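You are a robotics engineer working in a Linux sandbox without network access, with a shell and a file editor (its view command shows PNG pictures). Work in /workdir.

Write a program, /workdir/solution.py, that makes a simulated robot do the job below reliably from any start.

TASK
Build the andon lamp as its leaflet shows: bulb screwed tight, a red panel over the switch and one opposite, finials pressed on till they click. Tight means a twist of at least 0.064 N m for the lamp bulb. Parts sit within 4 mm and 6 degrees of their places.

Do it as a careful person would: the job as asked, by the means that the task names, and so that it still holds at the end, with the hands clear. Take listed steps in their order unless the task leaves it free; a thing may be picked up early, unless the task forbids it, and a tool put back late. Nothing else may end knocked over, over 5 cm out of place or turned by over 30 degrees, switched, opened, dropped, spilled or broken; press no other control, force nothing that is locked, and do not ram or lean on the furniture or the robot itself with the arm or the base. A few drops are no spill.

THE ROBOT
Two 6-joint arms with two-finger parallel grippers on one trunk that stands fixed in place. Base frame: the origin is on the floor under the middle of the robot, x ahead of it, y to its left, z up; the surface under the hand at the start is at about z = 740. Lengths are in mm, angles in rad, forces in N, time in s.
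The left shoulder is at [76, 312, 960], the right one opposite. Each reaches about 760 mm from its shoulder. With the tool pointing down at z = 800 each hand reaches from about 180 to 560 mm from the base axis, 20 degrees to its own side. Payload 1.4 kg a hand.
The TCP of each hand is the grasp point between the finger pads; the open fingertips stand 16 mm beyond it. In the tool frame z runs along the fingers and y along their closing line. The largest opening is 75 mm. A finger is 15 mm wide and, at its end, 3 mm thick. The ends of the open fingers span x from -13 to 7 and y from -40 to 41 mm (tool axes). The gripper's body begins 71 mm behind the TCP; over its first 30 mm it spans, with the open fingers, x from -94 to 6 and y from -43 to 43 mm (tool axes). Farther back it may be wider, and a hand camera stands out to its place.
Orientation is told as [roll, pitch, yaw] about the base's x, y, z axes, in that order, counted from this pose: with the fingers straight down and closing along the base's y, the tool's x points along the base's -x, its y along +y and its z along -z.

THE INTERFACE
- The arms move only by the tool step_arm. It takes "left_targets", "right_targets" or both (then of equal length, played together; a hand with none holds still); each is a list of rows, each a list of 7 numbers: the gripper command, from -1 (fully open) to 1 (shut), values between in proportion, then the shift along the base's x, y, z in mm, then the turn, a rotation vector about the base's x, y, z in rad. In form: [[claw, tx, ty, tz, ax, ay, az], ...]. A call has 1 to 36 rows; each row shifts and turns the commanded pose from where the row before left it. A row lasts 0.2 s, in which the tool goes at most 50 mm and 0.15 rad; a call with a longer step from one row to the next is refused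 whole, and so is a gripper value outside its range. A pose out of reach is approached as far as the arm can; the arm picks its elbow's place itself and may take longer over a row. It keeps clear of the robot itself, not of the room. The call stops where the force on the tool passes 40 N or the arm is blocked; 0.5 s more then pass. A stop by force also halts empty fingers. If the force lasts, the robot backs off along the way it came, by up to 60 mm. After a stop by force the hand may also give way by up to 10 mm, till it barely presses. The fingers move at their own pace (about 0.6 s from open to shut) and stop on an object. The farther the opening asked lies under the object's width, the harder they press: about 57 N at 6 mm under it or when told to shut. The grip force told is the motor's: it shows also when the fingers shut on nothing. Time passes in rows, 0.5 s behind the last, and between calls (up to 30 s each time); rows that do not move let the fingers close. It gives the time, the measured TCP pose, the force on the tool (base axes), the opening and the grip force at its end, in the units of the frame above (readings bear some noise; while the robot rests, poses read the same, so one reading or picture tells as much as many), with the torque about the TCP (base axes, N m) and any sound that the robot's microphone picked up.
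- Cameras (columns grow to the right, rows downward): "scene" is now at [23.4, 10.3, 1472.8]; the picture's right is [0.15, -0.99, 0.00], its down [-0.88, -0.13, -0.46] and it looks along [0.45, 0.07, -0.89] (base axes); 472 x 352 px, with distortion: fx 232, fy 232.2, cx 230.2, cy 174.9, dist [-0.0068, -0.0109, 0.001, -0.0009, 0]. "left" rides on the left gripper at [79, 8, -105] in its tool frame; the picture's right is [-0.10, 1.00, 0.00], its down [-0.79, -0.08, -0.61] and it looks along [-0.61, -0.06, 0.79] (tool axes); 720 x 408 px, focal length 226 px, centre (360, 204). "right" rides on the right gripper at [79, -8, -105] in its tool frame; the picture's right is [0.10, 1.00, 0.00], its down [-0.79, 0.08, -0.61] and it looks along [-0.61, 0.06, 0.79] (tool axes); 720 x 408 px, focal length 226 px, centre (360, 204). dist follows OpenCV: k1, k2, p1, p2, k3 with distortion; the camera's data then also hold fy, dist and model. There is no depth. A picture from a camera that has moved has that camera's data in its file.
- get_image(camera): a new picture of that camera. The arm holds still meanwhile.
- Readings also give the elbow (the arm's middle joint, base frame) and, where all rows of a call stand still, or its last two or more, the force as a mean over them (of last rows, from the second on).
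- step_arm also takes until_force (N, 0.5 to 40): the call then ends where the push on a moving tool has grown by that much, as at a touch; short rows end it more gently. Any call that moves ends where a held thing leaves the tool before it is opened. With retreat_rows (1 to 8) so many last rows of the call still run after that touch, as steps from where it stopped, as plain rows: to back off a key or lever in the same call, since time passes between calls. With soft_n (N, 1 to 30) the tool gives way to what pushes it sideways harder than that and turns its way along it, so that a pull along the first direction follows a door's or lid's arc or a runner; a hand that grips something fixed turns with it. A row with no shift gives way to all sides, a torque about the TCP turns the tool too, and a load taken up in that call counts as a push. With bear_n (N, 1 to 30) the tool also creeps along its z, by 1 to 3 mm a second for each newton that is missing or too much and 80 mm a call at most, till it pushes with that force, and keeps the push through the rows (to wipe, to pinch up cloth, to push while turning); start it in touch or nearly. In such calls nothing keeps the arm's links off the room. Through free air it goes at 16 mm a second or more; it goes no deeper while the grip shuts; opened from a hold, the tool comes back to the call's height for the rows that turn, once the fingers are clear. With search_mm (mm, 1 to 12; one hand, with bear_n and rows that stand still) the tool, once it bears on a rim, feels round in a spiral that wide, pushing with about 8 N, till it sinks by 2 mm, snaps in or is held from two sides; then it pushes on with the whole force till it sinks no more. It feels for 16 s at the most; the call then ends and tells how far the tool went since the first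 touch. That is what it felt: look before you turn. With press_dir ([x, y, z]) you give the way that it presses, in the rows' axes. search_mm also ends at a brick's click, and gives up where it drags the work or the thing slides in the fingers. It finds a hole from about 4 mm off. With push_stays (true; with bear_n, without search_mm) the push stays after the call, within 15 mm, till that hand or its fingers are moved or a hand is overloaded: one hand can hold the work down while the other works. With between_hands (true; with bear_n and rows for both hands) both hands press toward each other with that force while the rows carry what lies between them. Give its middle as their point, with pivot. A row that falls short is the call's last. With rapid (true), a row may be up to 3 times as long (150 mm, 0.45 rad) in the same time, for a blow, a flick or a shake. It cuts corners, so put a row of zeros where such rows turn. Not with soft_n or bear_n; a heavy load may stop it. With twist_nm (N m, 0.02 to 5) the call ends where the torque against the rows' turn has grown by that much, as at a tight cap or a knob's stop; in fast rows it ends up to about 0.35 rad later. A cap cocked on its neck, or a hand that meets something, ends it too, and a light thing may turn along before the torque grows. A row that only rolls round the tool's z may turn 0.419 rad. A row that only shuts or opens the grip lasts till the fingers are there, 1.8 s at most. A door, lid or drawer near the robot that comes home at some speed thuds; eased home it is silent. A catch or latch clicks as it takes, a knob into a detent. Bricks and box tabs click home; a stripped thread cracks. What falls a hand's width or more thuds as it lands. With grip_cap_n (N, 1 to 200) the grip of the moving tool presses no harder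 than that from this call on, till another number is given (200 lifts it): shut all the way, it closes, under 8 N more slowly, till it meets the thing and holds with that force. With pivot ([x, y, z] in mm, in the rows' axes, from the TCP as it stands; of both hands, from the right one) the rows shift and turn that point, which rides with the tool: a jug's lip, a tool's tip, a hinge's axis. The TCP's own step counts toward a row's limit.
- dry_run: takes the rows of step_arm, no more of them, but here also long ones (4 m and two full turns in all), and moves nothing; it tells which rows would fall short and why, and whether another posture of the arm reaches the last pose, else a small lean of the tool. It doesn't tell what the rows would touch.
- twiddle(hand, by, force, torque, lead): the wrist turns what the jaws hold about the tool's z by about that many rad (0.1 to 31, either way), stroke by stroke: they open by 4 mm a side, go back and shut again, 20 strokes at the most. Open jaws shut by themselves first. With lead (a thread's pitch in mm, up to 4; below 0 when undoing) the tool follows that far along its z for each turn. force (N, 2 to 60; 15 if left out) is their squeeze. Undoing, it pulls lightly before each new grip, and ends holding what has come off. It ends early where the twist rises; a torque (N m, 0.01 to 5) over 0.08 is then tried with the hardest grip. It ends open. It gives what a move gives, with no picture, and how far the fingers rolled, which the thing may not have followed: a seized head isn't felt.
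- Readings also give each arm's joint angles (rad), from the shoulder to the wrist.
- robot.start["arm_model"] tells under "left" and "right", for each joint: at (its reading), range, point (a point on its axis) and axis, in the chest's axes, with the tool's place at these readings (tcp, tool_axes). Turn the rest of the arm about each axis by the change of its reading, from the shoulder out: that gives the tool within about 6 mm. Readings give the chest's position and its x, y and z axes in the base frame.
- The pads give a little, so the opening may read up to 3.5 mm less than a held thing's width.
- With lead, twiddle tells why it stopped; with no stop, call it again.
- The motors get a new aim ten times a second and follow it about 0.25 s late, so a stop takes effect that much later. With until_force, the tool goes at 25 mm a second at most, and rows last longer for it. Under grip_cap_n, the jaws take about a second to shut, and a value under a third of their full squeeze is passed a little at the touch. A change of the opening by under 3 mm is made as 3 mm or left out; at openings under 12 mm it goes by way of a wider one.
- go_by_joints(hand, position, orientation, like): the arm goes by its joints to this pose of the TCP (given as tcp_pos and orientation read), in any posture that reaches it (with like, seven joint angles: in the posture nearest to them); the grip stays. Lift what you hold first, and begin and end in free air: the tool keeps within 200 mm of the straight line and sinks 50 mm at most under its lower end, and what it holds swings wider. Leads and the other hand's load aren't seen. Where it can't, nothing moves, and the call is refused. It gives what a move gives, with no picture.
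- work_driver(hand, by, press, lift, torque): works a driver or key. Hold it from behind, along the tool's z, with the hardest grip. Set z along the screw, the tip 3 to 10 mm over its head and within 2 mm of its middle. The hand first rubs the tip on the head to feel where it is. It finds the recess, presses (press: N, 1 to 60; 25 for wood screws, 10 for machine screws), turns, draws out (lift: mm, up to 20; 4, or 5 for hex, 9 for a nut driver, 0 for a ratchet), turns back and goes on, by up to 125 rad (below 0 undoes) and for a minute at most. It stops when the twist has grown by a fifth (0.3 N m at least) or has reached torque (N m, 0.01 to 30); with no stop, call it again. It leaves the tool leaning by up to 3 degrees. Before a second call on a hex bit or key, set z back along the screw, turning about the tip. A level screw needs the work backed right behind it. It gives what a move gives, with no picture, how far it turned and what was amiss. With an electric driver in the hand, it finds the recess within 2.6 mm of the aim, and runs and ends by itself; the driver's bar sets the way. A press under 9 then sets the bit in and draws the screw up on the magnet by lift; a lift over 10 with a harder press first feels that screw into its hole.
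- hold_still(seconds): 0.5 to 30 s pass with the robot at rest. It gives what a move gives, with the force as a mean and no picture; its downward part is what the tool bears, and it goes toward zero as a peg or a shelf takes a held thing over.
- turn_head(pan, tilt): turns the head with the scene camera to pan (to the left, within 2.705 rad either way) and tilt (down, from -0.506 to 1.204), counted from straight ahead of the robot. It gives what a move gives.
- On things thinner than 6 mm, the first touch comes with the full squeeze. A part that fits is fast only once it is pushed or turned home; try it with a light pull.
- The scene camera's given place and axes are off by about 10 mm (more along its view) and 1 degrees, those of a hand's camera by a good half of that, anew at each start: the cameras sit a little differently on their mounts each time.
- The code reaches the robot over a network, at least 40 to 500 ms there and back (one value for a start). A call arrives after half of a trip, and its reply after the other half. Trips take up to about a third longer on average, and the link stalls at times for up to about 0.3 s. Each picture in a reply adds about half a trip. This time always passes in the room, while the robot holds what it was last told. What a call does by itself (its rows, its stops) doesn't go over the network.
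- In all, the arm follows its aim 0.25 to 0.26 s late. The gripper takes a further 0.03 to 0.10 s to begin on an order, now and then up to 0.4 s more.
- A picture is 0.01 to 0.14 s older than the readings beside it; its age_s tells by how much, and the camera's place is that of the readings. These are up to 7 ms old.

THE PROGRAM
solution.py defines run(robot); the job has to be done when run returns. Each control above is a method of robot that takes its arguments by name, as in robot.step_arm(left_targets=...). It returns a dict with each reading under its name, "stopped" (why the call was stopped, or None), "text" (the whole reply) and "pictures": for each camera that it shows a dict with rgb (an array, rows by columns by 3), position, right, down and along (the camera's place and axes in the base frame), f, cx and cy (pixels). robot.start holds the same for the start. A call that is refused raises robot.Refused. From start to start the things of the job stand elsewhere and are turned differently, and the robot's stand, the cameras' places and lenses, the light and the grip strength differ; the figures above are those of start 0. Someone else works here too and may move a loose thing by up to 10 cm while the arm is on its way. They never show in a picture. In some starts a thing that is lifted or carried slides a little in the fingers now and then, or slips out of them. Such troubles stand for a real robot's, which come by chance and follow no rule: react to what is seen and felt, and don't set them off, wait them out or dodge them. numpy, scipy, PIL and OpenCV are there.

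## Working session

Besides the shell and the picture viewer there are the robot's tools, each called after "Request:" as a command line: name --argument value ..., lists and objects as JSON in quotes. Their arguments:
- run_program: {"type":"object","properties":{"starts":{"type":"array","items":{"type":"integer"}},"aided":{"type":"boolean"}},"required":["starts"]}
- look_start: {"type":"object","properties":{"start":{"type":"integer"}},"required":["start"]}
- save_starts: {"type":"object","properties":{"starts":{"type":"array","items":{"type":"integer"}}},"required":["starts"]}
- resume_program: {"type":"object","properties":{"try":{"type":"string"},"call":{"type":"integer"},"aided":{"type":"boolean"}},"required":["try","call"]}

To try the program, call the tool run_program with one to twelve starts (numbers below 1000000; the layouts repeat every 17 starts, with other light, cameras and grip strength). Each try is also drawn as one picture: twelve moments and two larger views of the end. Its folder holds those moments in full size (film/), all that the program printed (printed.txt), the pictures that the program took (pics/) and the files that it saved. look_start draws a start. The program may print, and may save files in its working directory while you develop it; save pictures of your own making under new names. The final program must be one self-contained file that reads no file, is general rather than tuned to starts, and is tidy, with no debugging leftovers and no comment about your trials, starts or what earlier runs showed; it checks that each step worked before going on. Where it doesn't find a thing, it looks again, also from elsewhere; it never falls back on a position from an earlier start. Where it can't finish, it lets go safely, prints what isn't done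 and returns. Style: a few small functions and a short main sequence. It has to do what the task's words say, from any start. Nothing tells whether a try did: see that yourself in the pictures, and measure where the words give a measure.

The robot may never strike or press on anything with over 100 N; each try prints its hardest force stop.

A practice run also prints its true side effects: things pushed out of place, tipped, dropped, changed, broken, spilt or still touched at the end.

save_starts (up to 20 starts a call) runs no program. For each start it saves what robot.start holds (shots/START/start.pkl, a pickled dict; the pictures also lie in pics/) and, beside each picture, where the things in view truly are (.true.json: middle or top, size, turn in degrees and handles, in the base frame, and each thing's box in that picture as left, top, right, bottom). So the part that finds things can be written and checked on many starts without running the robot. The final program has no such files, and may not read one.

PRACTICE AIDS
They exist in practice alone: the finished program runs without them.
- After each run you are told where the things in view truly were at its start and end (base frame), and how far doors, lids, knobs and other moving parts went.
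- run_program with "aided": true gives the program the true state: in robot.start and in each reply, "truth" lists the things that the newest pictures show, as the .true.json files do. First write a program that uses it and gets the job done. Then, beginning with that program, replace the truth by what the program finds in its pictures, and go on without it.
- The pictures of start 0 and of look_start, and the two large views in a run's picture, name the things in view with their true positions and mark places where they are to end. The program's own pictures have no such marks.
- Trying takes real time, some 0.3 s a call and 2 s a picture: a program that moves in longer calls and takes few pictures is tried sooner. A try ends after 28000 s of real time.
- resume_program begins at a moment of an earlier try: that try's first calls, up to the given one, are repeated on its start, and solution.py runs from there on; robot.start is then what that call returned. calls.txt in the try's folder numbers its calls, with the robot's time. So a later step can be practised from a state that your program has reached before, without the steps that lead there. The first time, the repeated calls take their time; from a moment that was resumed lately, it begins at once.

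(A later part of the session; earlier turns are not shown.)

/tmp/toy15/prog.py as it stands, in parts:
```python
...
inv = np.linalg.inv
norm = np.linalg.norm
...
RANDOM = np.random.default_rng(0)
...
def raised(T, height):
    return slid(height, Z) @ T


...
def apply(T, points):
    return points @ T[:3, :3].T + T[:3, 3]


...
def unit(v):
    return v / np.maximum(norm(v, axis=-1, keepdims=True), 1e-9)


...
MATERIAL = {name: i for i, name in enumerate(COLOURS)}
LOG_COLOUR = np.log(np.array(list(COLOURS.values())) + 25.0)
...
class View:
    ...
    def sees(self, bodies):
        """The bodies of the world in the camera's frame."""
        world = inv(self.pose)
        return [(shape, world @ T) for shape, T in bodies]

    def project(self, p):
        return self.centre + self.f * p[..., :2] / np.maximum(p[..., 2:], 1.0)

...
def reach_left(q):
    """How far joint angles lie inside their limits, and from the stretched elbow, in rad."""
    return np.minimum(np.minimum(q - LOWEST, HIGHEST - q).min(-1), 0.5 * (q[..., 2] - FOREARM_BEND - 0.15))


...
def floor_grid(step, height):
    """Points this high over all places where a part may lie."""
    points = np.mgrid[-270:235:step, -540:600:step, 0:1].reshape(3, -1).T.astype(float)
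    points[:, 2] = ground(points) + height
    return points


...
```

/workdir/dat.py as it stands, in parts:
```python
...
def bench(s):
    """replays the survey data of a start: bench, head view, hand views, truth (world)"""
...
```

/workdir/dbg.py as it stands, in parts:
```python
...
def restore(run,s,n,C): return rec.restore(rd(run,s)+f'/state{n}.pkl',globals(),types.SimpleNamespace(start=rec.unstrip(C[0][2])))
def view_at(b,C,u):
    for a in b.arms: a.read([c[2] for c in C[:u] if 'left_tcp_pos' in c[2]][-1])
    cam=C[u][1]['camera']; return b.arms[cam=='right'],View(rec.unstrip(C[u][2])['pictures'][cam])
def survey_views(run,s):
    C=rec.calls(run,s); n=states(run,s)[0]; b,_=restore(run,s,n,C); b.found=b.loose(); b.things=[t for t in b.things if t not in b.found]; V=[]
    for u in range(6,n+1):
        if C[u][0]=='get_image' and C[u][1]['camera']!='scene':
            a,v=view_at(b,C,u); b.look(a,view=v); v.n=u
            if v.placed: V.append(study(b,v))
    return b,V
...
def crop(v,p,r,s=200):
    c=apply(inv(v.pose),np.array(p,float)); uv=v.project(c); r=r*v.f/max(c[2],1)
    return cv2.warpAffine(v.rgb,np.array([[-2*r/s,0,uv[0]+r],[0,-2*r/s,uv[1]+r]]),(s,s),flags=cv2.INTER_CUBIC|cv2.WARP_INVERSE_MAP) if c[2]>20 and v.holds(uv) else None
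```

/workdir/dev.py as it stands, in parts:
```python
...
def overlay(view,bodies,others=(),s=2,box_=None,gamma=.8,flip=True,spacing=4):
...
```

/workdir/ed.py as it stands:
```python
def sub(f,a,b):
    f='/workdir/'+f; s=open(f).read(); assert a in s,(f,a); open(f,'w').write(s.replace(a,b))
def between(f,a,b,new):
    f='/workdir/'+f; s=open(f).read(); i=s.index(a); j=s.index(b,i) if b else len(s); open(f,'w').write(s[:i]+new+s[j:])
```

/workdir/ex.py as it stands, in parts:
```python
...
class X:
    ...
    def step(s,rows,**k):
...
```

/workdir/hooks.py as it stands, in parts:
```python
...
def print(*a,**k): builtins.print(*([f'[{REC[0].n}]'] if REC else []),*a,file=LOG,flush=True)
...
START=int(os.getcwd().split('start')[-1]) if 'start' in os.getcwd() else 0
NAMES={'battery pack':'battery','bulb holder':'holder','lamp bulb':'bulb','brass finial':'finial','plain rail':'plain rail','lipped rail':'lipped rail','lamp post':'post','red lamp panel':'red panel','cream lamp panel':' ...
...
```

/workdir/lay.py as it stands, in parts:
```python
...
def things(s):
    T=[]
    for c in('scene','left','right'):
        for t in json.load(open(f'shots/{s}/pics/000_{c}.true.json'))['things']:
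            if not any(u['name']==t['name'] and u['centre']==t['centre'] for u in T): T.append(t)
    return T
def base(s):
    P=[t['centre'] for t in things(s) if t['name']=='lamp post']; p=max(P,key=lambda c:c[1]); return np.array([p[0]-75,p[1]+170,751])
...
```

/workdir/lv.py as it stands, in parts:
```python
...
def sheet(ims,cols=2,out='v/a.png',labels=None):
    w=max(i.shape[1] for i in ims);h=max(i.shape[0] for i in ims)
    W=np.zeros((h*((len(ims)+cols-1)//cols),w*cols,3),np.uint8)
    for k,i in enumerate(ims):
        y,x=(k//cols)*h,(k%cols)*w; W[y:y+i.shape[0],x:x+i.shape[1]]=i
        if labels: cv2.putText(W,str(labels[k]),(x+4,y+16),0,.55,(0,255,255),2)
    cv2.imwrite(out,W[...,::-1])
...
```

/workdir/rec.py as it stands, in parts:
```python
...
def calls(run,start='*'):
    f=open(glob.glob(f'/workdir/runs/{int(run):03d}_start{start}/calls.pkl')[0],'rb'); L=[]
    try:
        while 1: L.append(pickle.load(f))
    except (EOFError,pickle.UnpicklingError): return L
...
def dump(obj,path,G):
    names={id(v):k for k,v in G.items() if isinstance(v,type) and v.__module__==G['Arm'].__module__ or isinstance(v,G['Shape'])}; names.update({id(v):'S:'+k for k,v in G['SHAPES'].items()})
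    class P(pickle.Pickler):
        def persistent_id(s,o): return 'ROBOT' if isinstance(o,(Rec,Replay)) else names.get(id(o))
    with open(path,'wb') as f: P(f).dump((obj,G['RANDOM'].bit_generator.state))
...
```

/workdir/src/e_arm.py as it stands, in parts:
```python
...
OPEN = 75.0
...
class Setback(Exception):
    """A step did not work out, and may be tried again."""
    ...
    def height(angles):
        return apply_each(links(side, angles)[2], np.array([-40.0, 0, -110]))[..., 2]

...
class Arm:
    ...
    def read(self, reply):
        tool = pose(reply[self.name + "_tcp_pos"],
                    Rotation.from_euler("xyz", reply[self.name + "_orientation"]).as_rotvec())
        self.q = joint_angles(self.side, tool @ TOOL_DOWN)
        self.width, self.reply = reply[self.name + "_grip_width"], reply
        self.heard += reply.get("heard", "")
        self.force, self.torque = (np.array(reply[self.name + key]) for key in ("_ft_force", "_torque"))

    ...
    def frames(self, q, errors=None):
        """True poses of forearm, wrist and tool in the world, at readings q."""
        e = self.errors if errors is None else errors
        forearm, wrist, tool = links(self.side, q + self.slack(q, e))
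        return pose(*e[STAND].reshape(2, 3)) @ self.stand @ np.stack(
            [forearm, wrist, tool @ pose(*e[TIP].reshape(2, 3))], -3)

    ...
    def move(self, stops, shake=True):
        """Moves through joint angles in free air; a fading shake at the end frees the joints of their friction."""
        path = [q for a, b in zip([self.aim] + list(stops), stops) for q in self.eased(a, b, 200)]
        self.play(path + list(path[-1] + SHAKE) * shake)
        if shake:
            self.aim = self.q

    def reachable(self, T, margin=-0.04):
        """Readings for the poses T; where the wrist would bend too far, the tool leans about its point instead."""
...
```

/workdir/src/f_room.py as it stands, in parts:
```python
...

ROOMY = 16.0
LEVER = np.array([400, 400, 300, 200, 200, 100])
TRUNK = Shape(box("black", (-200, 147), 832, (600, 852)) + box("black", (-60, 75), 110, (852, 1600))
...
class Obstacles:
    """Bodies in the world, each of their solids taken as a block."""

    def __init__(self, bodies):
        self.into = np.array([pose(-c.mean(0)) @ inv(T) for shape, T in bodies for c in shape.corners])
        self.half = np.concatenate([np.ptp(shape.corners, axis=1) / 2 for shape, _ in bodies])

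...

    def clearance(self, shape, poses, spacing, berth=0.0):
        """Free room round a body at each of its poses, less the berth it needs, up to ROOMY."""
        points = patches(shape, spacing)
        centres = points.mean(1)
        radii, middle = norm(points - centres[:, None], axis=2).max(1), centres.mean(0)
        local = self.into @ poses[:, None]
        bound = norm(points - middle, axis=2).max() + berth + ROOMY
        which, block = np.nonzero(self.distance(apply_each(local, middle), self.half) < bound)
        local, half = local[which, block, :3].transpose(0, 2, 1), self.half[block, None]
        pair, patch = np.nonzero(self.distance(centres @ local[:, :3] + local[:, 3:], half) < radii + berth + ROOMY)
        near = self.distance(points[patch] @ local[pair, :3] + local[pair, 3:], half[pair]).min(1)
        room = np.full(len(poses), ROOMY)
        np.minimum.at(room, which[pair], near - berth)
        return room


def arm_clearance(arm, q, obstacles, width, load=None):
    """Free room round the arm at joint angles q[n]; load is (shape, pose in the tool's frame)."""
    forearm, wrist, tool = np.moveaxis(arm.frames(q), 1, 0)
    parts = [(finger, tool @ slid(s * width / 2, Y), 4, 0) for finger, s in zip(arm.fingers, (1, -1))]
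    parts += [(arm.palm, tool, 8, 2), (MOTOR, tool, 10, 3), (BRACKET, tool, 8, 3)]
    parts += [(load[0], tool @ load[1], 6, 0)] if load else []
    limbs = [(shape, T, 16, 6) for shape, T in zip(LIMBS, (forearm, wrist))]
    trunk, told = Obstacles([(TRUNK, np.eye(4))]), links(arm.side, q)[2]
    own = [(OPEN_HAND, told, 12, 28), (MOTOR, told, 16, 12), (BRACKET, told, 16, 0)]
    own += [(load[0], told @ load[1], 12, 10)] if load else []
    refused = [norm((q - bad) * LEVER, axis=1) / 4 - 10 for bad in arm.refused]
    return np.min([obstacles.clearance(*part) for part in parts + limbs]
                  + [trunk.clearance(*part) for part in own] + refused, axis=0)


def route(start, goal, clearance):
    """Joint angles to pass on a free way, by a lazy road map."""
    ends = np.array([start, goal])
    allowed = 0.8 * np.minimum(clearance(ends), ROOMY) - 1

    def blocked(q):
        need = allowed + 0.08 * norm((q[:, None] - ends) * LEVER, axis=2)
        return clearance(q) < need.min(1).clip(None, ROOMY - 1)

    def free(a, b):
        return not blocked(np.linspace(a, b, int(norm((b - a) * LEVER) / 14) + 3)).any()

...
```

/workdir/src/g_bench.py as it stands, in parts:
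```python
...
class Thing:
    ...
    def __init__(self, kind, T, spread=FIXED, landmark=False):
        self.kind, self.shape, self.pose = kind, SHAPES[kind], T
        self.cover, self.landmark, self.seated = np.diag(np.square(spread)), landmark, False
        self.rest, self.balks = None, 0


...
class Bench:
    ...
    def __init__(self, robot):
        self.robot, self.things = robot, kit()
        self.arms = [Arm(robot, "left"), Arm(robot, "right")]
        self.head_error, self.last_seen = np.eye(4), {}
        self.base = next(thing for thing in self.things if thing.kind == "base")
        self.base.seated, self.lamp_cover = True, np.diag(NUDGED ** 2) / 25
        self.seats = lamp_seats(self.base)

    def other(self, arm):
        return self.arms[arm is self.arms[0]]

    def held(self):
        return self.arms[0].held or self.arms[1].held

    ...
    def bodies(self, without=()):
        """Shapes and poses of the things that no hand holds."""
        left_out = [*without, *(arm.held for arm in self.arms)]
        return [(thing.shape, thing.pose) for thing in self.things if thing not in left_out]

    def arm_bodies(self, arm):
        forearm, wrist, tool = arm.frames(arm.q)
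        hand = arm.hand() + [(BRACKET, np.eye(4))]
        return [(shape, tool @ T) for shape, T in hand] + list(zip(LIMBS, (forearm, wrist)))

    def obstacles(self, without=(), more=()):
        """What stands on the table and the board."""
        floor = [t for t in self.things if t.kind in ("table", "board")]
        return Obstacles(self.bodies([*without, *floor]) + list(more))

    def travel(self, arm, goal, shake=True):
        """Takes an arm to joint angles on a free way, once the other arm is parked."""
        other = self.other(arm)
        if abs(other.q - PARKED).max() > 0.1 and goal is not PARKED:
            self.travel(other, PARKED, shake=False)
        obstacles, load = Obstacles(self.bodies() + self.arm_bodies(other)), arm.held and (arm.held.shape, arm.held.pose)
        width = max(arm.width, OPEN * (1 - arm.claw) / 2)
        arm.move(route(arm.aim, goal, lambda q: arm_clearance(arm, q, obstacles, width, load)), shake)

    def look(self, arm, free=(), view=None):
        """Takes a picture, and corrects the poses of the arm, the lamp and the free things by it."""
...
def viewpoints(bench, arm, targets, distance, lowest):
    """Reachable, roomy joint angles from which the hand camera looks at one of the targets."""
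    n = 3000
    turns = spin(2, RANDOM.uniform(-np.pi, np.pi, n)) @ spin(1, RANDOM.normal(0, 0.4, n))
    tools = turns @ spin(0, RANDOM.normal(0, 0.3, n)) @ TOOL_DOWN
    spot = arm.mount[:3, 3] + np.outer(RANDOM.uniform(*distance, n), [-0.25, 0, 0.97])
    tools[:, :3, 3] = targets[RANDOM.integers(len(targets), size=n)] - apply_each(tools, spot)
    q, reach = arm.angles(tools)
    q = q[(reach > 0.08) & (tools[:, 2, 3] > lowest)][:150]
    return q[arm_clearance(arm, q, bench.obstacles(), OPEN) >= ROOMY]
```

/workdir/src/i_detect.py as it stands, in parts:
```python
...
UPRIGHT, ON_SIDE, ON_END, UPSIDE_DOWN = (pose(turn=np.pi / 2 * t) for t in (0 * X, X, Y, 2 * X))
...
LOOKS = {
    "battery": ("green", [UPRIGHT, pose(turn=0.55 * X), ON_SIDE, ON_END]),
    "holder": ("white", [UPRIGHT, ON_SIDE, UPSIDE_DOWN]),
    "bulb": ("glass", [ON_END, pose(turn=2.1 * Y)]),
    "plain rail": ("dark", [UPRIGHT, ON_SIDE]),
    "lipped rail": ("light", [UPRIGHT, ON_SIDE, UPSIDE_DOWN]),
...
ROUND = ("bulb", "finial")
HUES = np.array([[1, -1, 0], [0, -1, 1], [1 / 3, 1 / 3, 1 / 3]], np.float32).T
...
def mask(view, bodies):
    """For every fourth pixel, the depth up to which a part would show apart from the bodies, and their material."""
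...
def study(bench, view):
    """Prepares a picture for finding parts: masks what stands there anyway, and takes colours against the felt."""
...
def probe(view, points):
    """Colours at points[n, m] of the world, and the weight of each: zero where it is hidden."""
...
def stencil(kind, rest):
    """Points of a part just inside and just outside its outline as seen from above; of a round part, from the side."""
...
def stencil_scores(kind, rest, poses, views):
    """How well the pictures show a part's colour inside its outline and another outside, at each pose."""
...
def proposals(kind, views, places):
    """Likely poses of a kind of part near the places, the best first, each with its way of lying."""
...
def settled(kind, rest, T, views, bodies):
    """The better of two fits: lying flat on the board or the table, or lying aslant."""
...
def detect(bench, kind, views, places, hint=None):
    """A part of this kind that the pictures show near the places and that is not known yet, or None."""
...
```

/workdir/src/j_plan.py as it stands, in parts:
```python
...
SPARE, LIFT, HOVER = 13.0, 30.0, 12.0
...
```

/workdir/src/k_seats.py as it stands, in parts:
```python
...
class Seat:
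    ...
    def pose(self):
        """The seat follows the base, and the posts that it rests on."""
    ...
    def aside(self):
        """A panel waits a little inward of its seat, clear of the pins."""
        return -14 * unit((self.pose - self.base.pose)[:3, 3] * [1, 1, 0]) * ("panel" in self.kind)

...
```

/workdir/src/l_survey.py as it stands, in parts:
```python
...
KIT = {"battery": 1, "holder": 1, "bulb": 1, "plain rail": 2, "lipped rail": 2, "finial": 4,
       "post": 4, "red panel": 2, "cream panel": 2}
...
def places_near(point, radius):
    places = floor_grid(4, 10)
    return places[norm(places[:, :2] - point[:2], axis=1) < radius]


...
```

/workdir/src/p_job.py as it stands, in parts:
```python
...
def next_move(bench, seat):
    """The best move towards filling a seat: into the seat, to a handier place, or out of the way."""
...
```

```bash
cd /workdir && python - <<'EOF'
from ed import *
R='src/f_room.py'
sub(R,'''    def __init__(self, bodies):
        self.into''','''    def __init__(self, bodies, roomy=16.0):
        self.roomy = roomy
        self.into''')
sub(R,'''ROOMY = 16.0
''','''ROOMY = 32.0
''')
s=open(R).read(); i,j=s.index('    def clearance('),s.index('def arm_clearance')
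s=s[:i]+s[i:j].replace('up to ROOMY','as far as it matters').replace('ROOMY','self.roomy')+s[j:]; open(R,'w').write(s)
sub(R,'''                  + [trunk.clearance(*part) for part in own] + refused, axis=0)''','''                  + [2 * trunk.clearance(*part) for part in own] + refused, axis=0)''')
between(R,'def route(',None,'''def way_up(arm, q, clearance):
    """Joint angles that lead from q up and out into the open, step by step."""
    way = [q]
    for stride in (15, 20, 25, 30, 40, 50, 60, 70):
        steps = way[-1] + stride * unit(RANDOM.normal([0, -0.7, -0.3, 0, 0, 0], 1, (50, 6))) / LEVER
        room = clearance(np.r_[steps, (steps + way[-1]) / 2]).reshape(2, -1)
        worth = room.min(0) + room[0] + arm.frames(steps)[:, 2, 2, 3] + 1000 * reach_left(steps).clip(None, 0.04)
        way.append(steps[worth.argmax()])
    return way[1:]


def shortest_way(nodes, free):
    """The shortest chain of free steps from the first node to the second, or None."""
    cost, known = norm((nodes[:, None] - nodes) * LEVER, axis=2) + 60, set()
    for _ in range(150):
        _, following = dijkstra(cost, indices=1, return_predecessors=True)
        way = [0]
        while way[-1] not in (1, -9999):
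            way.append(following[way[-1]])
        if way[-1] != 1:
            break
        for a, b in sorted(zip(way, way[1:]), key=lambda pair: cost[pair]):
            if (a, b) not in known and not free(nodes[a], nodes[b]):
                cost[[a, b]] *= 1.03
                cost[a, b] = cost[b, a] = np.inf
                break
            known.add((a, b))
        else:
            return list(nodes[way[1:]])
    return None


def route(arm, goal, clearance):
    """Joint angles to pass on a free way to the goal: the farther from its ends, the more room it keeps."""
    ends = nodes = np.array([arm.aim, goal])
    allowed = 0.8 * clearance(ends) - 1
    for growth, most, extra in ((0.25, 30, None), (0.25, 30, 0), (0.15, 24, 20), (0.08, 16, 30), (0.04, 10, 60)):
        def blocked(q):
            need = allowed + growth * norm((q[:, None] - ends) * LEVER, axis=2)
            return clearance(q) < need.min(1).clip(None, most)

        if extra is not None:
            ups = np.array([way_up(arm, end, clearance) for end in ends])
            between = ups[0, -1] + RANDOM.uniform(0, 1, (extra, 1)) * (ups[1, -1] - ups[0, -1])
            nodes = np.r_[ups.reshape(-1, 6), between + RANDOM.normal(0, 0.2, (extra, 6))]
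            nodes = np.r_[ends, nodes[(reach_left(nodes) > 0.02) & ~blocked(nodes)]]
        way = shortest_way(nodes, lambda a, b: not blocked(np.linspace(a, b, int(norm((b - a) * LEVER) / 16) + 3)).any())
        if way:
            print("  tight route", most) if most < 24 else None  #dbg
            return way
    raise Setback("no free way for the arm")
''')
G='src/g_bench.py'
sub(G,'''        obstacles, load = Obstacles(self.bodies() + self.arm_bodies(other)), arm.held and (arm.held.shape, arm.held.pose)
        width = max(arm.width, OPEN * (1 - arm.claw) / 2)
        arm.move(route(arm.aim, goal, lambda q: arm_clearance(arm, q, obstacles, width, load)), shake)
''','''        obstacles, load = Obstacles(self.bodies() + self.arm_bodies(other), ROOMY), arm.held and (arm.held.shape, arm.held.pose)
        width = max(arm.width, OPEN * (1 - arm.claw) / 2)
        arm.move(route(arm, goal, lambda q: arm_clearance(arm, q, obstacles, width, load)), shake)
''')
sub(G,'''    return q[arm_clearance(arm, q, bench.obstacles(), OPEN) >= ROOMY]''','''    return q[arm_clearance(arm, q, Obstacles(bench.bodies(), ROOMY), arm.width) >= ROOMY]''')
EOF
cat > t31.py <<'EOF'
from dbg import *
C=rec.calls(21,27); b,_=restore(21,27,295,C); seat=b.seats[7]
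m=next_move(b,seat); a=m.arm; p=m.part
b.other(a).read(C[302][2]); a.read(C[302][2]); a.aim=a.q; a.held=p; a.claw=1; p.pose=inv(m.hold['tool'])
goal=a.reachable(pose(seat.aside())@raised(m.goal,seat.entry+HOVER-(m.goal-seat.pose)[2,3])@inv(p.pose))
O=Obstacles(b.bodies()+b.arm_bodies(b.other(a)),ROOMY); cl=lambda q:arm_clearance(a,q,O,4,(p.shape,p.pose))
for k in range(6):
    t0=time.time(); w=route(a,goal,cl); print('%.1fs'%(time.time()-t0),a.frames(np.array(w))[:,2,:3,3].round().tolist(),cl(np.array(w)).round())
EOF
export OMP_NUM_THREADS=1; python t31.py
```

```text
2.9s [[-151.0, 238.0, 318.0], [-74.0, -56.0, 600.0], [-8.0, -14.0, 305.0], [5.0, -8.0, 293.0]] [32. 32. 22.  9.]
2.9s [[-148.0, 194.0, 259.0], [-118.0, 207.0, 368.0], [-56.0, -32.0, 532.0], [-3.0, -15.0, 309.0], [5.0, -8.0, 293.0]] [32. 32. 32. 18.  9.]
2.6s [[-139.0, 205.0, 270.0], [-132.0, 205.0, 323.0], [-17.0, 5.0, 463.0], [1.0, -5.0, 309.0], [5.0, -8.0, 293.0]] [32. 32. 32. 14.  9.]
2.9s [[-153.0, 207.0, 265.0], [-128.0, 205.0, 319.0], [-90.0, -16.0, 607.0], [-4.0, -9.0, 307.0], [5.0, -8.0, 293.0]] [32. 32. 32. 19.  9.]
3.1s [[-145.0, 192.0, 268.0], [-91.0, 167.0, 383.0], [-70.0, -43.0, 526.0], [-6.0, -16.0, 306.0], [5.0, -8.0, 293.0]] [32. 32. 32. 23.  9.]
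2.8s [[-123.0, 225.0, 317.0], [-116.0, -50.0, 592.0], [-4.0, -12.0, 307.0], [5.0, -8.0, 293.0]] [32. 32. 20.  9.]
```

```bash
cd /workdir && python - <<'EOF'
from ed import *
sub('src/f_room.py','''        worth = room.min(0) + room[0] + arm.frames(steps)[:, 2, 2, 3] + 1000 * reach_left(steps).clip(None, 0.04)
''','''        downward, height = arm.frames(steps)[:, 2, 2, 2:].T
        worth = room.min(0) + room[0] + height.clip(None, 430) - 80 * downward + 1000 * reach_left(steps).clip(None, 0.04)
''')
EOF
cat t14.py; cat > t32.py <<'EOF'
"""crops of a true thing in all hand pictures, with the merit at the true place: t32.py RUN START STATE kind from to x y z"""
from dbg import *
run,s,n,kind=sys.argv[1:5]; lo,hi=map(int,sys.argv[5:7]); P=np.array(list(map(float,sys.argv[7:10]))); C=rec.calls(run,s); b,_=restore(run,s,n,C); ims=[];L=[]
b.things=[t for t in b.things if not(t.kind==kind and (norm(t.pose[:3,3]-P)<40 or len(sys.argv)>10 and norm(t.pose[:3,3]-eval(sys.argv[10]))<9))]
for u in range(lo,min(hi,len(C))):
    if C[u][0]=='get_image' and C[u][1]['camera']!='scene':
        a,v=view_at(b,C,u); b.look(a,view=v); im=crop(v,P,50 if kind not in('post',) and 'rail' not in kind else 110,150)
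        if im is None: continue
        study(b,v); f=detect(b,kind,[v],places_near(P,35)); ims.append(im); L.append(f'{u} '+('-' if not f else f'{f.share:.2f} {f.merit:.2f} {norm(f.pose[:3,3]-P):.0f}'))
        if len(ims)==24: break
sheet(ims,8,labels=L)
EOF
export OMP_NUM_THREADS=1; python t32.py 21 22 81 bulb 82 260 117 -319 16
```

```text
from dbg import *
kinds=sys.argv[1].split(',')
for s in sys.argv[2:]:
    if ':' in s:
        r,s=map(int,s.split(':')); b,views=survey_views(r,s); views=views[:8]; truth=[(NAMES[t['name']],np.array(t['centre'])-lay.base(s%17),t['yaw'],t['tilt']) for t in lay.things(s%17)]
    else:
        s=int(s); b,hv,V,truth=bench(s); views=[study(b,v) for v in [hv]+[v for v in V if v.tag=='survey' and v.placed]]
    t1=time.time(); places=floor_grid(4,10); o=''
    for kind,n in KIT.items():
        if kind[:3] not in kinds: continue
        for i in range(n+1):
            p=detect(b,kind,views,places)
            if not p: o+=' MISSING'*(i<n); break
            b.things.append(p); t=min((t for t in truth if t[0]==kind),key=lambda t:norm(t[1]-p.pose[:3,3])); e=norm(t[1]-p.pose[:3,3]); tilt=np.degrees(np.arccos(p.pose[2,2].clip(-1,1)))
            o+=f" {'X'*(i==n)}{kind[:3]}[{p.merit:.2f} "+(f"e{e:.0f}"+(f" T{tilt:.0f}/{t[3]}" if abs(tilt-t[3])>3 else '') if e<30 else f"@{p.pose[0,3]:.0f},{p.pose[1,3]:.0f} t{tilt:.0f}")+(' y%.0f/%.0f'%(np.degrees(np.arctan2(p.pose[1,2],p.pose[0,2])),t[2]) if kind=='bulb' else '')+']'
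    print(s,'%.0fs'%(time.time()-t1),o,flush=True)
```

View /workdir/v/a.png

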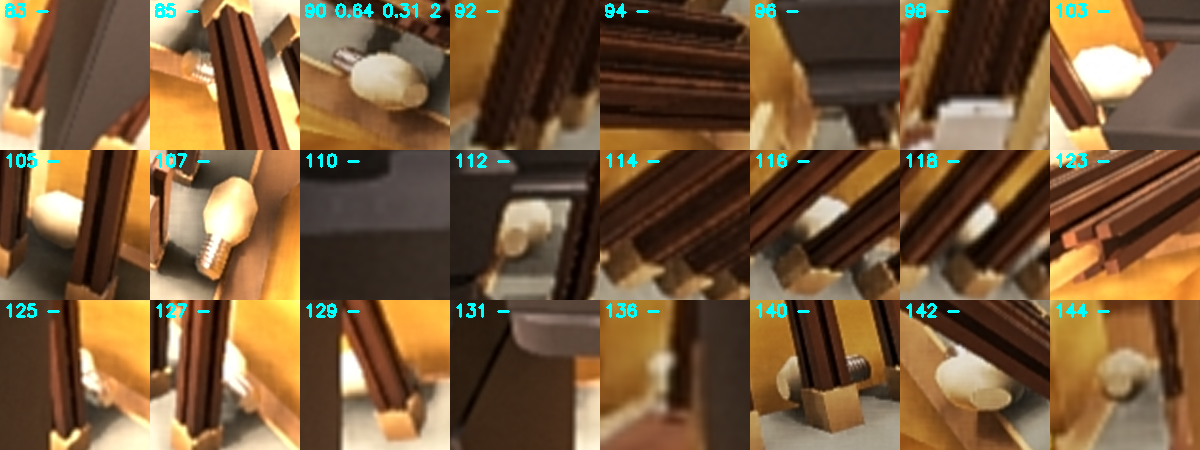

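```bash
cd /workdir && cat > t33.py <<'EOF'
from dbg import *
C=rec.calls(21,22); b,_=restore(21,22,81,C); P=np.array([117,-319,16.]); ims=[]
print('want',{m:((LOG_COLOUR[MATERIAL[m]]-LOG_COLOUR[MATERIAL['felt']])@HUES).round(2).tolist() for m in('glass','white','light','table','steel','brass')})
for u in (90,107,142,105):
    a,v=view_at(b,C,u); b.look(a,view=v); study(b,v); v.depth=v.open
    for yaw in (176,-4):
        T=pose(P,np.radians(yaw)*Z)@ON_END; f=settled('bulb',0,T,[v],b.bodies()); ins,out=stencil('bulb',0)
        print(u,yaw,round(v.quality,2),'share %.2f merit %.2f'%(f.share,f.merit),stencil_scores('bulb',0,f.pose[None],[v]),f.pose[:3,3],probe(v,apply(f.pose,np.array([[[0,0,10.]]])))[0][0,0])
        if yaw==-4:
            o=overlay(v,v.sees([(f.shape,f.pose)]),v.sees(b.bodies())+v.others,s=4,flip=False,spacing=3); uv=v.project(apply(inv(v.pose),P))*4; ims.append(cv2.getRectSubPix(o,(300,300),tuple(map(float,uv))))
    print('   prop',[(round(float(g[0]),2),g[2][:3,3].round().tolist()) for g in proposals('bulb',[v],places_near(P,35))[:3]])
sheet(ims,4)
EOF
export OMP_NUM_THREADS=1; python t33.py
```

```text
want {'glass': [-0.01, 0.03, 0.28], 'white': [-0.01, 0.06, 0.3], 'light': [0.03, -0.1, 0.22], 'table': [0.12, -0.22, 0.04], 'steel': [0.05, -0.0, -0.03], 'brass': [0.17, -0.63, -0.2]}
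90 176 0.67 share 0.33 merit 0.13 [0.07] [ 118.24 -317.23   14.08] [-0.03  0.02  0.34]
90 -4 0.67 share 0.40 merit 0.19 [0.11] [ 114.27 -320.85    7.38] [ 0.02 -0.07  0.22]
   prop [(0.25, [115.0, -335.0, 11.0]), (0.23, [114.0, -308.0, 24.0]), (0.22, [115.0, -326.0, 15.0])]
107 176 0.4 share 0.34 merit 0.07 [0.02] [ 118.29 -317.9    16.16] [-0.   -0.02 -0.01]
107 -4 0.4 share 0.22 merit 0.07 [0.05] [ 114.18 -315.55    7.37] [-0.   -0.18 -0.06]
   prop [(0.17, [106.0, -326.0, 25.0]), (0.15, [103.0, -339.0, 26.0]), (0.15, [103.0, -335.0, 16.0])]
142 176 0.66 share 0.32 merit 0.13 [0.08] [ 117.55 -320.16   16.19] [ 0.05 -0.07  0.  ]
142 -4 0.66 share 0.09 merit 0.02 [0.04] [ 116.35 -318.86    7.35] [ 0.06 -0.17  0.02]
   prop [(0.23, [113.0, -336.0, 16.0]), (0.22, [109.0, -316.0, 27.0]), (0.21, [116.0, -332.0, 20.0])]
105 176 0.67 share 0.24 merit 0.04 [0.01] [ 118.89 -315.8    19.78] [ 0.04 -0.16 -0.02]
105 -4 0.67 share 0.22 merit 0.03 [0.01] [ 118.36 -318.42    7.38] [ 0.25 -0.28 -0.97]
   prop [(0.12, [119.0, -312.0, 28.0]), (0.11, [123.0, -304.0, 26.0]), (0.1, [110.0, -313.0, 30.0])]
```

View /workdir/v/a.png

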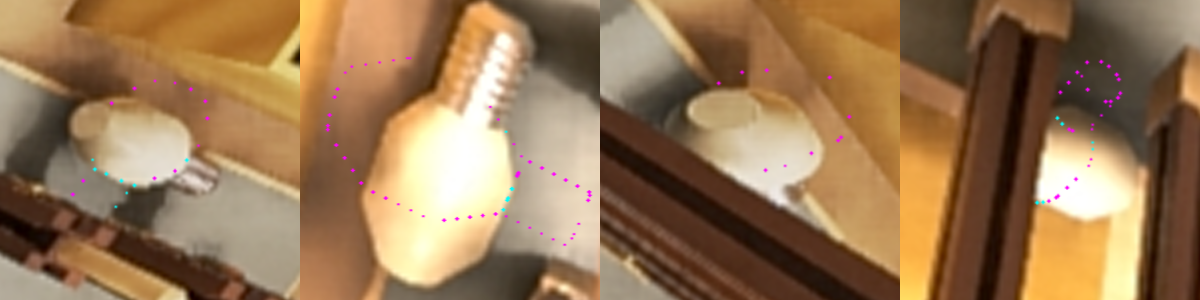

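```bash
cd /workdir && sed -i 's/for yaw in (176,-4):/for yaw in (-100,-80,-60):/; s/if yaw==-4:/if yaw==-80:/' t33.py && export OMP_NUM_THREADS=1; python t33.py | grep -v prop
```

```text
want {'glass': [-0.01, 0.03, 0.28], 'white': [-0.01, 0.06, 0.3], 'light': [0.03, -0.1, 0.22], 'table': [0.12, -0.22, 0.04], 'steel': [0.05, -0.0, -0.03], 'brass': [0.17, -0.63, -0.2]}
90 -100 0.67 share 0.34 merit 0.14 [0.09] [ 119.32 -311.96    7.66] [-0.01  0.    0.31]
90 -80 0.67 share 0.21 merit 0.09 [0.1] [ 116.46 -317.56   14.27] [-0.04  0.04  0.36]
90 -60 0.67 share 0.16 merit 0.07 [0.1] [ 115.68 -318.36   16.15] [-0.03  0.03  0.35]
107 -100 0.4 share 0.24 merit 0.05 [0.02] [ 115.64 -304.68   21.53] [-0.    0.05  0.02]
107 -80 0.4 share 0.22 merit 0.05 [0.02] [ 113.32 -318.86   16.16] [ 0.01  0.02 -0.  ]
107 -60 0.4 share 0.20 merit 0.04 [0.02] [ 108.93 -312.74   16.18] [-0.    0.07  0.02]
142 -100 0.66 share 0.42 merit 0.15 [0.06] [ 120.52 -314.89    9.03] [ 0.01 -0.03  0.21]
142 -80 0.66 share 0.51 merit 0.14 [0.04] [ 115.57 -315.36    8.12] [ 0.02 -0.05  0.17]
142 -60 0.66 share 0.60 merit 0.13 [0.02] [ 113.12 -317.07   10.28] [ 0.02 -0.05  0.17]
105 -100 0.67 share 0.16 merit 0.04 [0.02] [ 116.89 -318.51   16.16] [ 0.36 -0.17 -1.24]
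105 -80 0.67 share 0.10 merit 0.02 [0.02] [ 117.15 -318.89   16.16] [ 0.35 -0.16 -1.41]
105 -60 0.67 share 0.27 merit 0.06 [0.03] [ 118.51 -317.14   16.19] [ 0.34 -0.18 -1.23]
```

View /workdir/v/a.png

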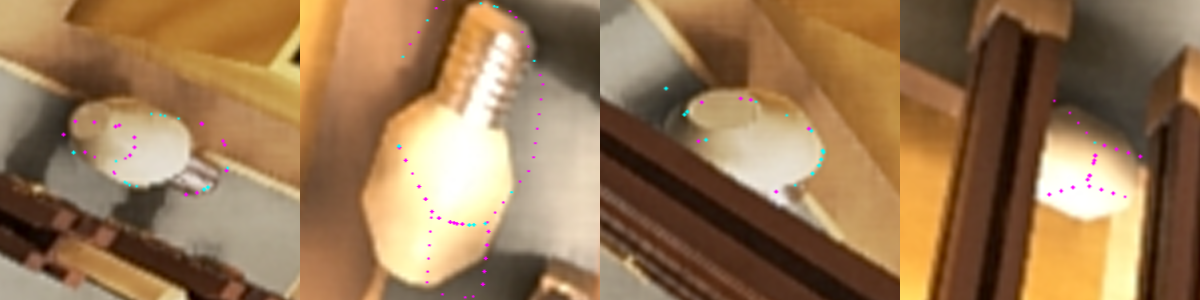

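```bash
cd /workdir && sed -i 's/for yaw in (-100,-80,-60):/for yaw in (90,110):/; s/if yaw==-80:/if yaw==90:/' t33.py && export OMP_NUM_THREADS=1; python t33.py | grep -v prop | tail -8
```

```text
90 90 0.67 share 0.74 merit 0.39 [0.14] [ 116.88 -318.35   15.13] [-0.01 -0.01  0.29]
90 110 0.67 share 0.51 merit 0.24 [0.11] [ 117.92 -317.01   16.14] [-0.01  0.    0.3 ]
107 90 0.4 share 0.42 merit 0.10 [0.03] [ 119.76 -319.14   16.15] [-0.   -0.06 -0.02]
107 110 0.4 share 0.41 merit 0.09 [0.03] [ 119.52 -318.91   16.15] [-0.   -0.04 -0.02]
142 90 0.66 share 0.49 merit 0.20 [0.09] [ 116.57 -319.06   16.16] [ 0.01 -0.04  0.2 ]
142 110 0.66 share 0.54 merit 0.24 [0.1] [ 118.38 -319.34   16.17] [ 0.02 -0.06  0.16]
105 90 0.67 share 0.68 merit 0.09 [0.01] [ 117.94 -319.33   16.17] [-0.05 -0.06  0.08]
105 110 0.67 share 0.56 merit 0.08 [0.01] [ 119.41 -317.29   16.21] [-0.04 -0.09  0.06]
```

```bash
cd /workdir && for s in 18 22 27; do stat -c '%y %n' runs/021_start$s/{prog.py,log.txt,film.png} | cut -c12-19,36-; done; cat > t34.py <<'EOF'
"""re-run an inspection: t34.py RUN START STATE CALL kind x y z"""
from dbg import *
run,s,n,u,kind=sys.argv[1:6]; u=int(u); P=np.array(list(map(float,sys.argv[6:9]))); C=rec.calls(run,s); b,_=restore(run,s,n,C)
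b.things.remove(min((t for t in b.things if t.kind==kind),key=lambda t:norm(t.pose[:3,3]-(eval(sys.argv[9]) if len(sys.argv)>9 else P)))) if any(t.kind==kind for t in b.things) else 0
while C[u][0]!='get_image': u-=1
a,v=view_at(b,C,u); b.look(a,view=v); study(b,v); f=detect(b,kind,[v],places_near(P,35)); print(u,v.quality,f and (f.share,f.merit,f.pose[:3,3]))
G=proposals(kind,[v],places_near(P,35))[:4]
for sc,rest,T in G:
    f=settled(kind,rest,T,[v],b.bodies()); print(round(sc,2),rest,T[:3,3],'->',f.pose[:3,3],f.pose[:3,2],round(f.share,2),round(f.merit,2))
f=settled(kind,G[0][1],G[0][2],[v],b.bodies())
sheet([overlay(v,v.sees([(f.shape,f.pose)]),v.sees(b.bodies())+v.others,s=2,spacing=3,box_=(150,60,570,340))],1)
EOF
export OMP_NUM_THREADS=1; python t34.py 21 22 81 688 post -119 -265 10 "[75,-350,88]"
```

```text
13:19:08 runs/021_start18/prog.py
13:26:54 runs/021_start18/log.txt
00:00:00 runs/021_start18/film.png
13:19:08 runs/021_start22/prog.py
14:03:29 runs/021_start22/log.txt
00:00:00 runs/021_start22/film.png
13:19:07 runs/021_start27/prog.py
13:49:27 runs/021_start27/log.txt
00:00:00 runs/021_start27/film.png
688 0.4446594723352812 None
0.25 0 [ -77.74 -198.61    9.96] -> [ -76.81 -202.15    9.25] [0.34 0.94 0.  ] 0.27 0.05
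0.25 0 [-114.72 -268.53    3.44] -> [-114.97 -266.32    4.51] [0.05 0.98 0.17] 0.24 0.1
0.22 0 [-100.57 -188.48    9.51] -> [-104.71 -189.27    9.25] [0.3  0.95 0.  ] 0.17 0.07
0.22 0 [-115.8  -283.78   12.27] -> [-115.34 -283.25    9.25] [ 0.07 -1.   -0.  ] 0.14 0.06
```

View /workdir/v/a.png

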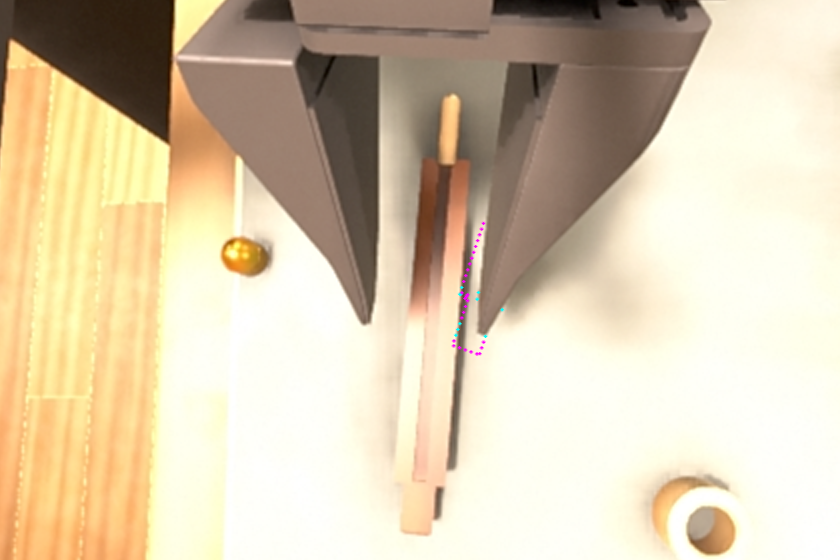

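```bash
cd /workdir && cat > t35.py <<'EOF'
"""builds det/S.pkl: survey views + labelled parts"""
from dbg import *
os.makedirs('det',exist_ok=True)
for s in sys.argv[1:]:
    if ':' in s:
        r,s=map(int,s.split(':')); b,views=survey_views(r,s); truth=[(NAMES[t['name']],np.array(t['centre'])-lay.base(s%17),t['yaw'],t['tilt']) for t in lay.things(s%17)]+[(t.kind,t.pose[:3,3],0,0) for t in b.found]; more=views[8:]; views=views[:8]
    else:
        s=int(s); b,hv,V,truth=bench(s); views=[study(b,v) for v in [hv]+[v for v in V if v.tag=='survey' and v.placed]]; more=[study(b,v) for v in V if v.tag!='survey' and v.placed]
    places=floor_grid(4,10); found=[]; o=''
    for kind,n in list(KIT.items())[:6]:
        for i in range(n):
            p=detect(b,kind,views+more,places)
            if not p:
                for t in truth:
                    if t[0]==kind and not any(norm(f.pose[:3,3]-t[1])<20 for f in found):
                        p=detect(b,kind,sorted(views+more,key=lambda v:-probe(v,t[1][None,None]+8*np.eye(3))[1].sum())[:2],places_near(t[1],20)); break
            if not p: o+=' MISSING '+kind; continue
            b.things.append(p); found.append(p); e=min(norm(t[1]-p.pose[:3,3]) for t in truth if t[0]==kind); o+=f' {kind[:3]}'+(f'!e{e:.0f}' if e>5 else '')
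    b.things=[t for t in b.things if t not in found]
    for v in views+more: v.blurred={}; v.tint=v.depth=None
    b.robot=None
    for a in b.arms: a.robot=a.reply=None
    rec.dump((b,views,more,found,truth),f'det/{s}.pkl',{**globals(),'Rec':None}); print(s,len(views),len(more),o,flush=True)
EOF
export OMP_NUM_THREADS=1; sed -i 's/def persistent_id(s,o): return .ROBOT. if isinstance(o,(Rec,Replay))/def persistent_id(s,o): return "ROBOT" if isinstance(o,(Rec,Replay))/' rec.py; (python t35.py 0 1 2 3 4 5 6 7 8 21:18 > /tmp/a.txt 2>&1 & python t35.py 9 10 11 12 13 14 15 16 21:22 21:27 > /tmp/b.txt 2>&1; wait); cat /tmp/a.txt /tmp/b.txt | cut -c1-200; du -sh det
```

```text
Traceback (most recent call last):
  File "/workdir/t35.py", line 8, in <module>
    s=int(s); b,hv,V,truth=bench(s); views=[study(b,v) for v in [hv]+[v for v in V if v.tag=='survey' and v.placed]]; more=[study(b,v) for v in V if v.tag!='survey' and v.placed]
                           ~~~~~^^^
  File "/workdir/dat.py", line 7, in bench
    C=rec.calls(RUNS[s],s); L=pickle.load(open(glob.glob(f'runs/{RUNS[s]:03d}_start{s}/log.pkl')[0],'rb'))
                ~~~~^^^
KeyError: 0
9 7 8  bat hol bul pla pla lip lip fin fin!e91 fin MISSING finial
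Traceback (most recent call last):
  File "/workdir/t35.py", line 8, in <module>
    s=int(s); b,hv,V,truth=bench(s); views=[study(b,v) for v in [hv]+[v for v in V if v.tag=='survey' and v.placed]]; more=[study(b,v) for v in V if v.tag!='survey' and v.placed]
                           ~~~~~^^^
  File "/workdir/dat.py", line 7, in bench
    C=rec.calls(RUNS[s],s); L=pickle.load(open(glob.glob(f'runs/{RUNS[s]:03d}_start{s}/log.pkl')[0],'rb'))
                ~~~~^^^
KeyError: 10
15M	det
```

```bash
cd /workdir && ls -d runs/00[78]_* runs/01[0-5]_* | sed 's/runs.//' | tr '\n' ' '; export OMP_NUM_THREADS=1; A=$(ls -d runs/00[78]_* | sed 's/.*start//' | grep -v '^9$' | tr '\n' ' '); set -- $A; H=$(( $# / 2 )); (python t35.py ${@:1:$H} 21:18 > /tmp/a.txt 2>&1 & python t35.py ${@:$((H+1))} 21:22 21:27 > /tmp/b.txt 2>&1; wait); cat /tmp/a.txt /tmp/b.txt | cut -c1-200; du -sh det
```

```text
007_start14 007_start2 008_start1 008_start12 008_start13 008_start16 008_start4 008_start5 008_start6 008_start9 010_start11 010_start15 011_start11 011_start15 012_start1 012_start15 013_start11 013_start15 014_start15 014_start32 014_start49 014_start66 015_start11 015_start15 015_start32 14 7 8  bat hol bul pla pla lip lip fin!e99 fin fin fin
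2 7 8  bat hol bul pla pla lip lip fin!e308 fin fin fin
1 7 8  bat!e8 hol bul!e22 pla pla lip lip fin fin!e131 fin!e167 fin
12 7 8  bat hol bul pla pla lip lip fin fin!e158 fin fin!e401
18 8 6  bat hol bul pla pla lip lip fin fin fin fin
13 7 8  bat hol MISSING bulb pla pla lip lip fin fin fin!e158 fin!e112
16 7 8  bat hol bul pla pla lip lip fin fin!e120 fin fin!e215
4 7 8  bat hol bul pla pla lip lip fin fin fin fin
5 7 8  bat hol bul pla pla lip lip fin!e420 fin fin!e491 fin!e234
6 6 8  bat hol bul pla pla lip lip fin!e243 fin!e285 fin fin!e230
22 8 11  bat MISSING holder bul pla pla lip lip fin fin fin fin
27 8 12  bat hol bul pla pla lip MISSING lipped rail fin fin fin fin
196M	det
```

```bash
cd /workdir && cat pl.py | head -20; cat > dset.py <<'EOF'
from dbg import *
def load_set(s):
    b,views,more,found,truth=rec.restore(f'det/{s}.pkl',globals(),None)
    for v in views+more: study(b,v); v.depth=v.open
    return b,views,more,found,truth
SETS=sorted(int(f[4:-4]) for f in glob.glob('det/*.pkl'))
EOF
cat > t36.py <<'EOF'
from dset import *
D={}
for s in SETS:
    b,views,more,found,truth=load_set(s)
    for p in found:
        if (s,p.kind) in((1,'bulb'),): continue
        ins,out=stencil(p.kind,p.rest)
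        for v in views+more:
            T=p.pose.copy()
            if p.kind in ROUND: T[:3,1]=unit(np.cross(T[:3,2],T[:3,3]-v.pose[:3,3]))
            (a,w),(c,_)=probe(v,apply(T,ins)[None]),probe(v,apply(T,out)[None]); m=w[0]>.6
            if p.kind=='bulb': m&=ins[:,2]>-12
            if m.sum()>8: D.setdefault(p.kind,[]).append((np.median(a[0][m],0),np.median(v.rgb[2::4,2::4].max(-1)[mask(v,v.sees(b.bodies())+v.others)[1]==MATERIAL['felt']]),stencil_scores(p.kind,p.rest,p.pose[None],[v])[0]))
pickle.dump(D,open('/tmp/col.pkl','wb'))
for k,L in D.items():
    A=np.array([l[0] for l in L]); print(k,len(A),'model',((LOG_COLOUR[MATERIAL[LOOKS[k][0]]]-LOG_COLOUR[MATERIAL['felt']])@HUES).round(2),'p5',np.percentile(A,5,0),'p50',np.percentile(A,50,0),'p95',np.percentile(A,95,0),'score',np.percentile([l[2] for l in L],[5,25,50]))
print('felt level',np.nanpercentile([l[1] for L in D.values() for l in L],[5,25,50,75,95]))
EOF
export OMP_NUM_THREADS=1; python t36.py 2>&1 | tail -12
```

```text
import numpy as np,cv2
def plot(series,w=440,h=220,title=''):
    im=np.full((h,w,3),255,np.uint8); A=np.concatenate([np.c_[x,y] for x,y in series]); lo=A.min(0);hi=A.max(0)+1e-9
    C=[(255,0,0),(0,150,0),(0,0,255),(200,0,200),(0,0,0),(0,160,160)]
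    f=lambda x,y:np.c_[10+(np.array(x)-lo[0])/(hi[0]-lo[0])*(w-20),h-10-(np.array(y)-lo[1])/(hi[1]-lo[1])*(h-30)].astype(np.int32)
    cv2.polylines(im,[f([lo[0],hi[0]],[0,0])],False,(200,200,200))
    for k,(x,y) in enumerate(series):
        P=f(x,y); cv2.polylines(im,[P],False,C[k%6],1,cv2.LINE_AA)
        for p in P: cv2.circle(im,tuple(map(int,p)),2,C[k%6],-1)
    cv2.putText(im,'%s x %.1f..%.1f y %.1f..%.1f'%(title,lo[0],hi[0],lo[1],hi[1]),(4,14),0,.45,(0,0,0),1)
    return im
battery 73 model [-0.54 -0.33 -0.09] p5 [-0.69 -0.49 -0.47] p50 [-0.53 -0.35 -0.15] p95 [-0.25 -0.08  0.06] score [0.11 0.29 0.37]
holder 67 model [-0.01  0.06  0.3 ] p5 [-0.09  0.01  0.08] p50 [-0.01  0.06  0.28] p95 [0.03 0.1  0.38] score [0.16 0.25 0.32]
plain rail 150 model [ 0.31 -0.16 -0.27] p5 [ 0.14 -0.24 -0.57] p50 [ 0.31 -0.15 -0.32] p95 [ 0.39 -0.04  0.01] score [0.13 0.22 0.28]
lipped rail 113 model [ 0.03 -0.1   0.22] p5 [-0.08 -0.26  0.04] p50 [ 0.05 -0.12  0.18] p95 [0.09 0.   0.31] score [0.07 0.14 0.24]
finial 245 model [ 0.17 -0.63 -0.2 ] p5 [ 0.2  -0.99 -0.9 ] p50 [ 0.29 -0.84 -0.64] p95 [ 0.38 -0.67 -0.33] score [0.12 0.15 0.19]
bulb 44 model [-0.01  0.03  0.28] p5 [-0.09 -0.13 -0.01] p50 [ 0.   -0.01  0.2 ] p95 [0.08 0.07 0.38] score [0.11 0.14 0.19]
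felt level [142. 168. 185. 198. 250.]
```

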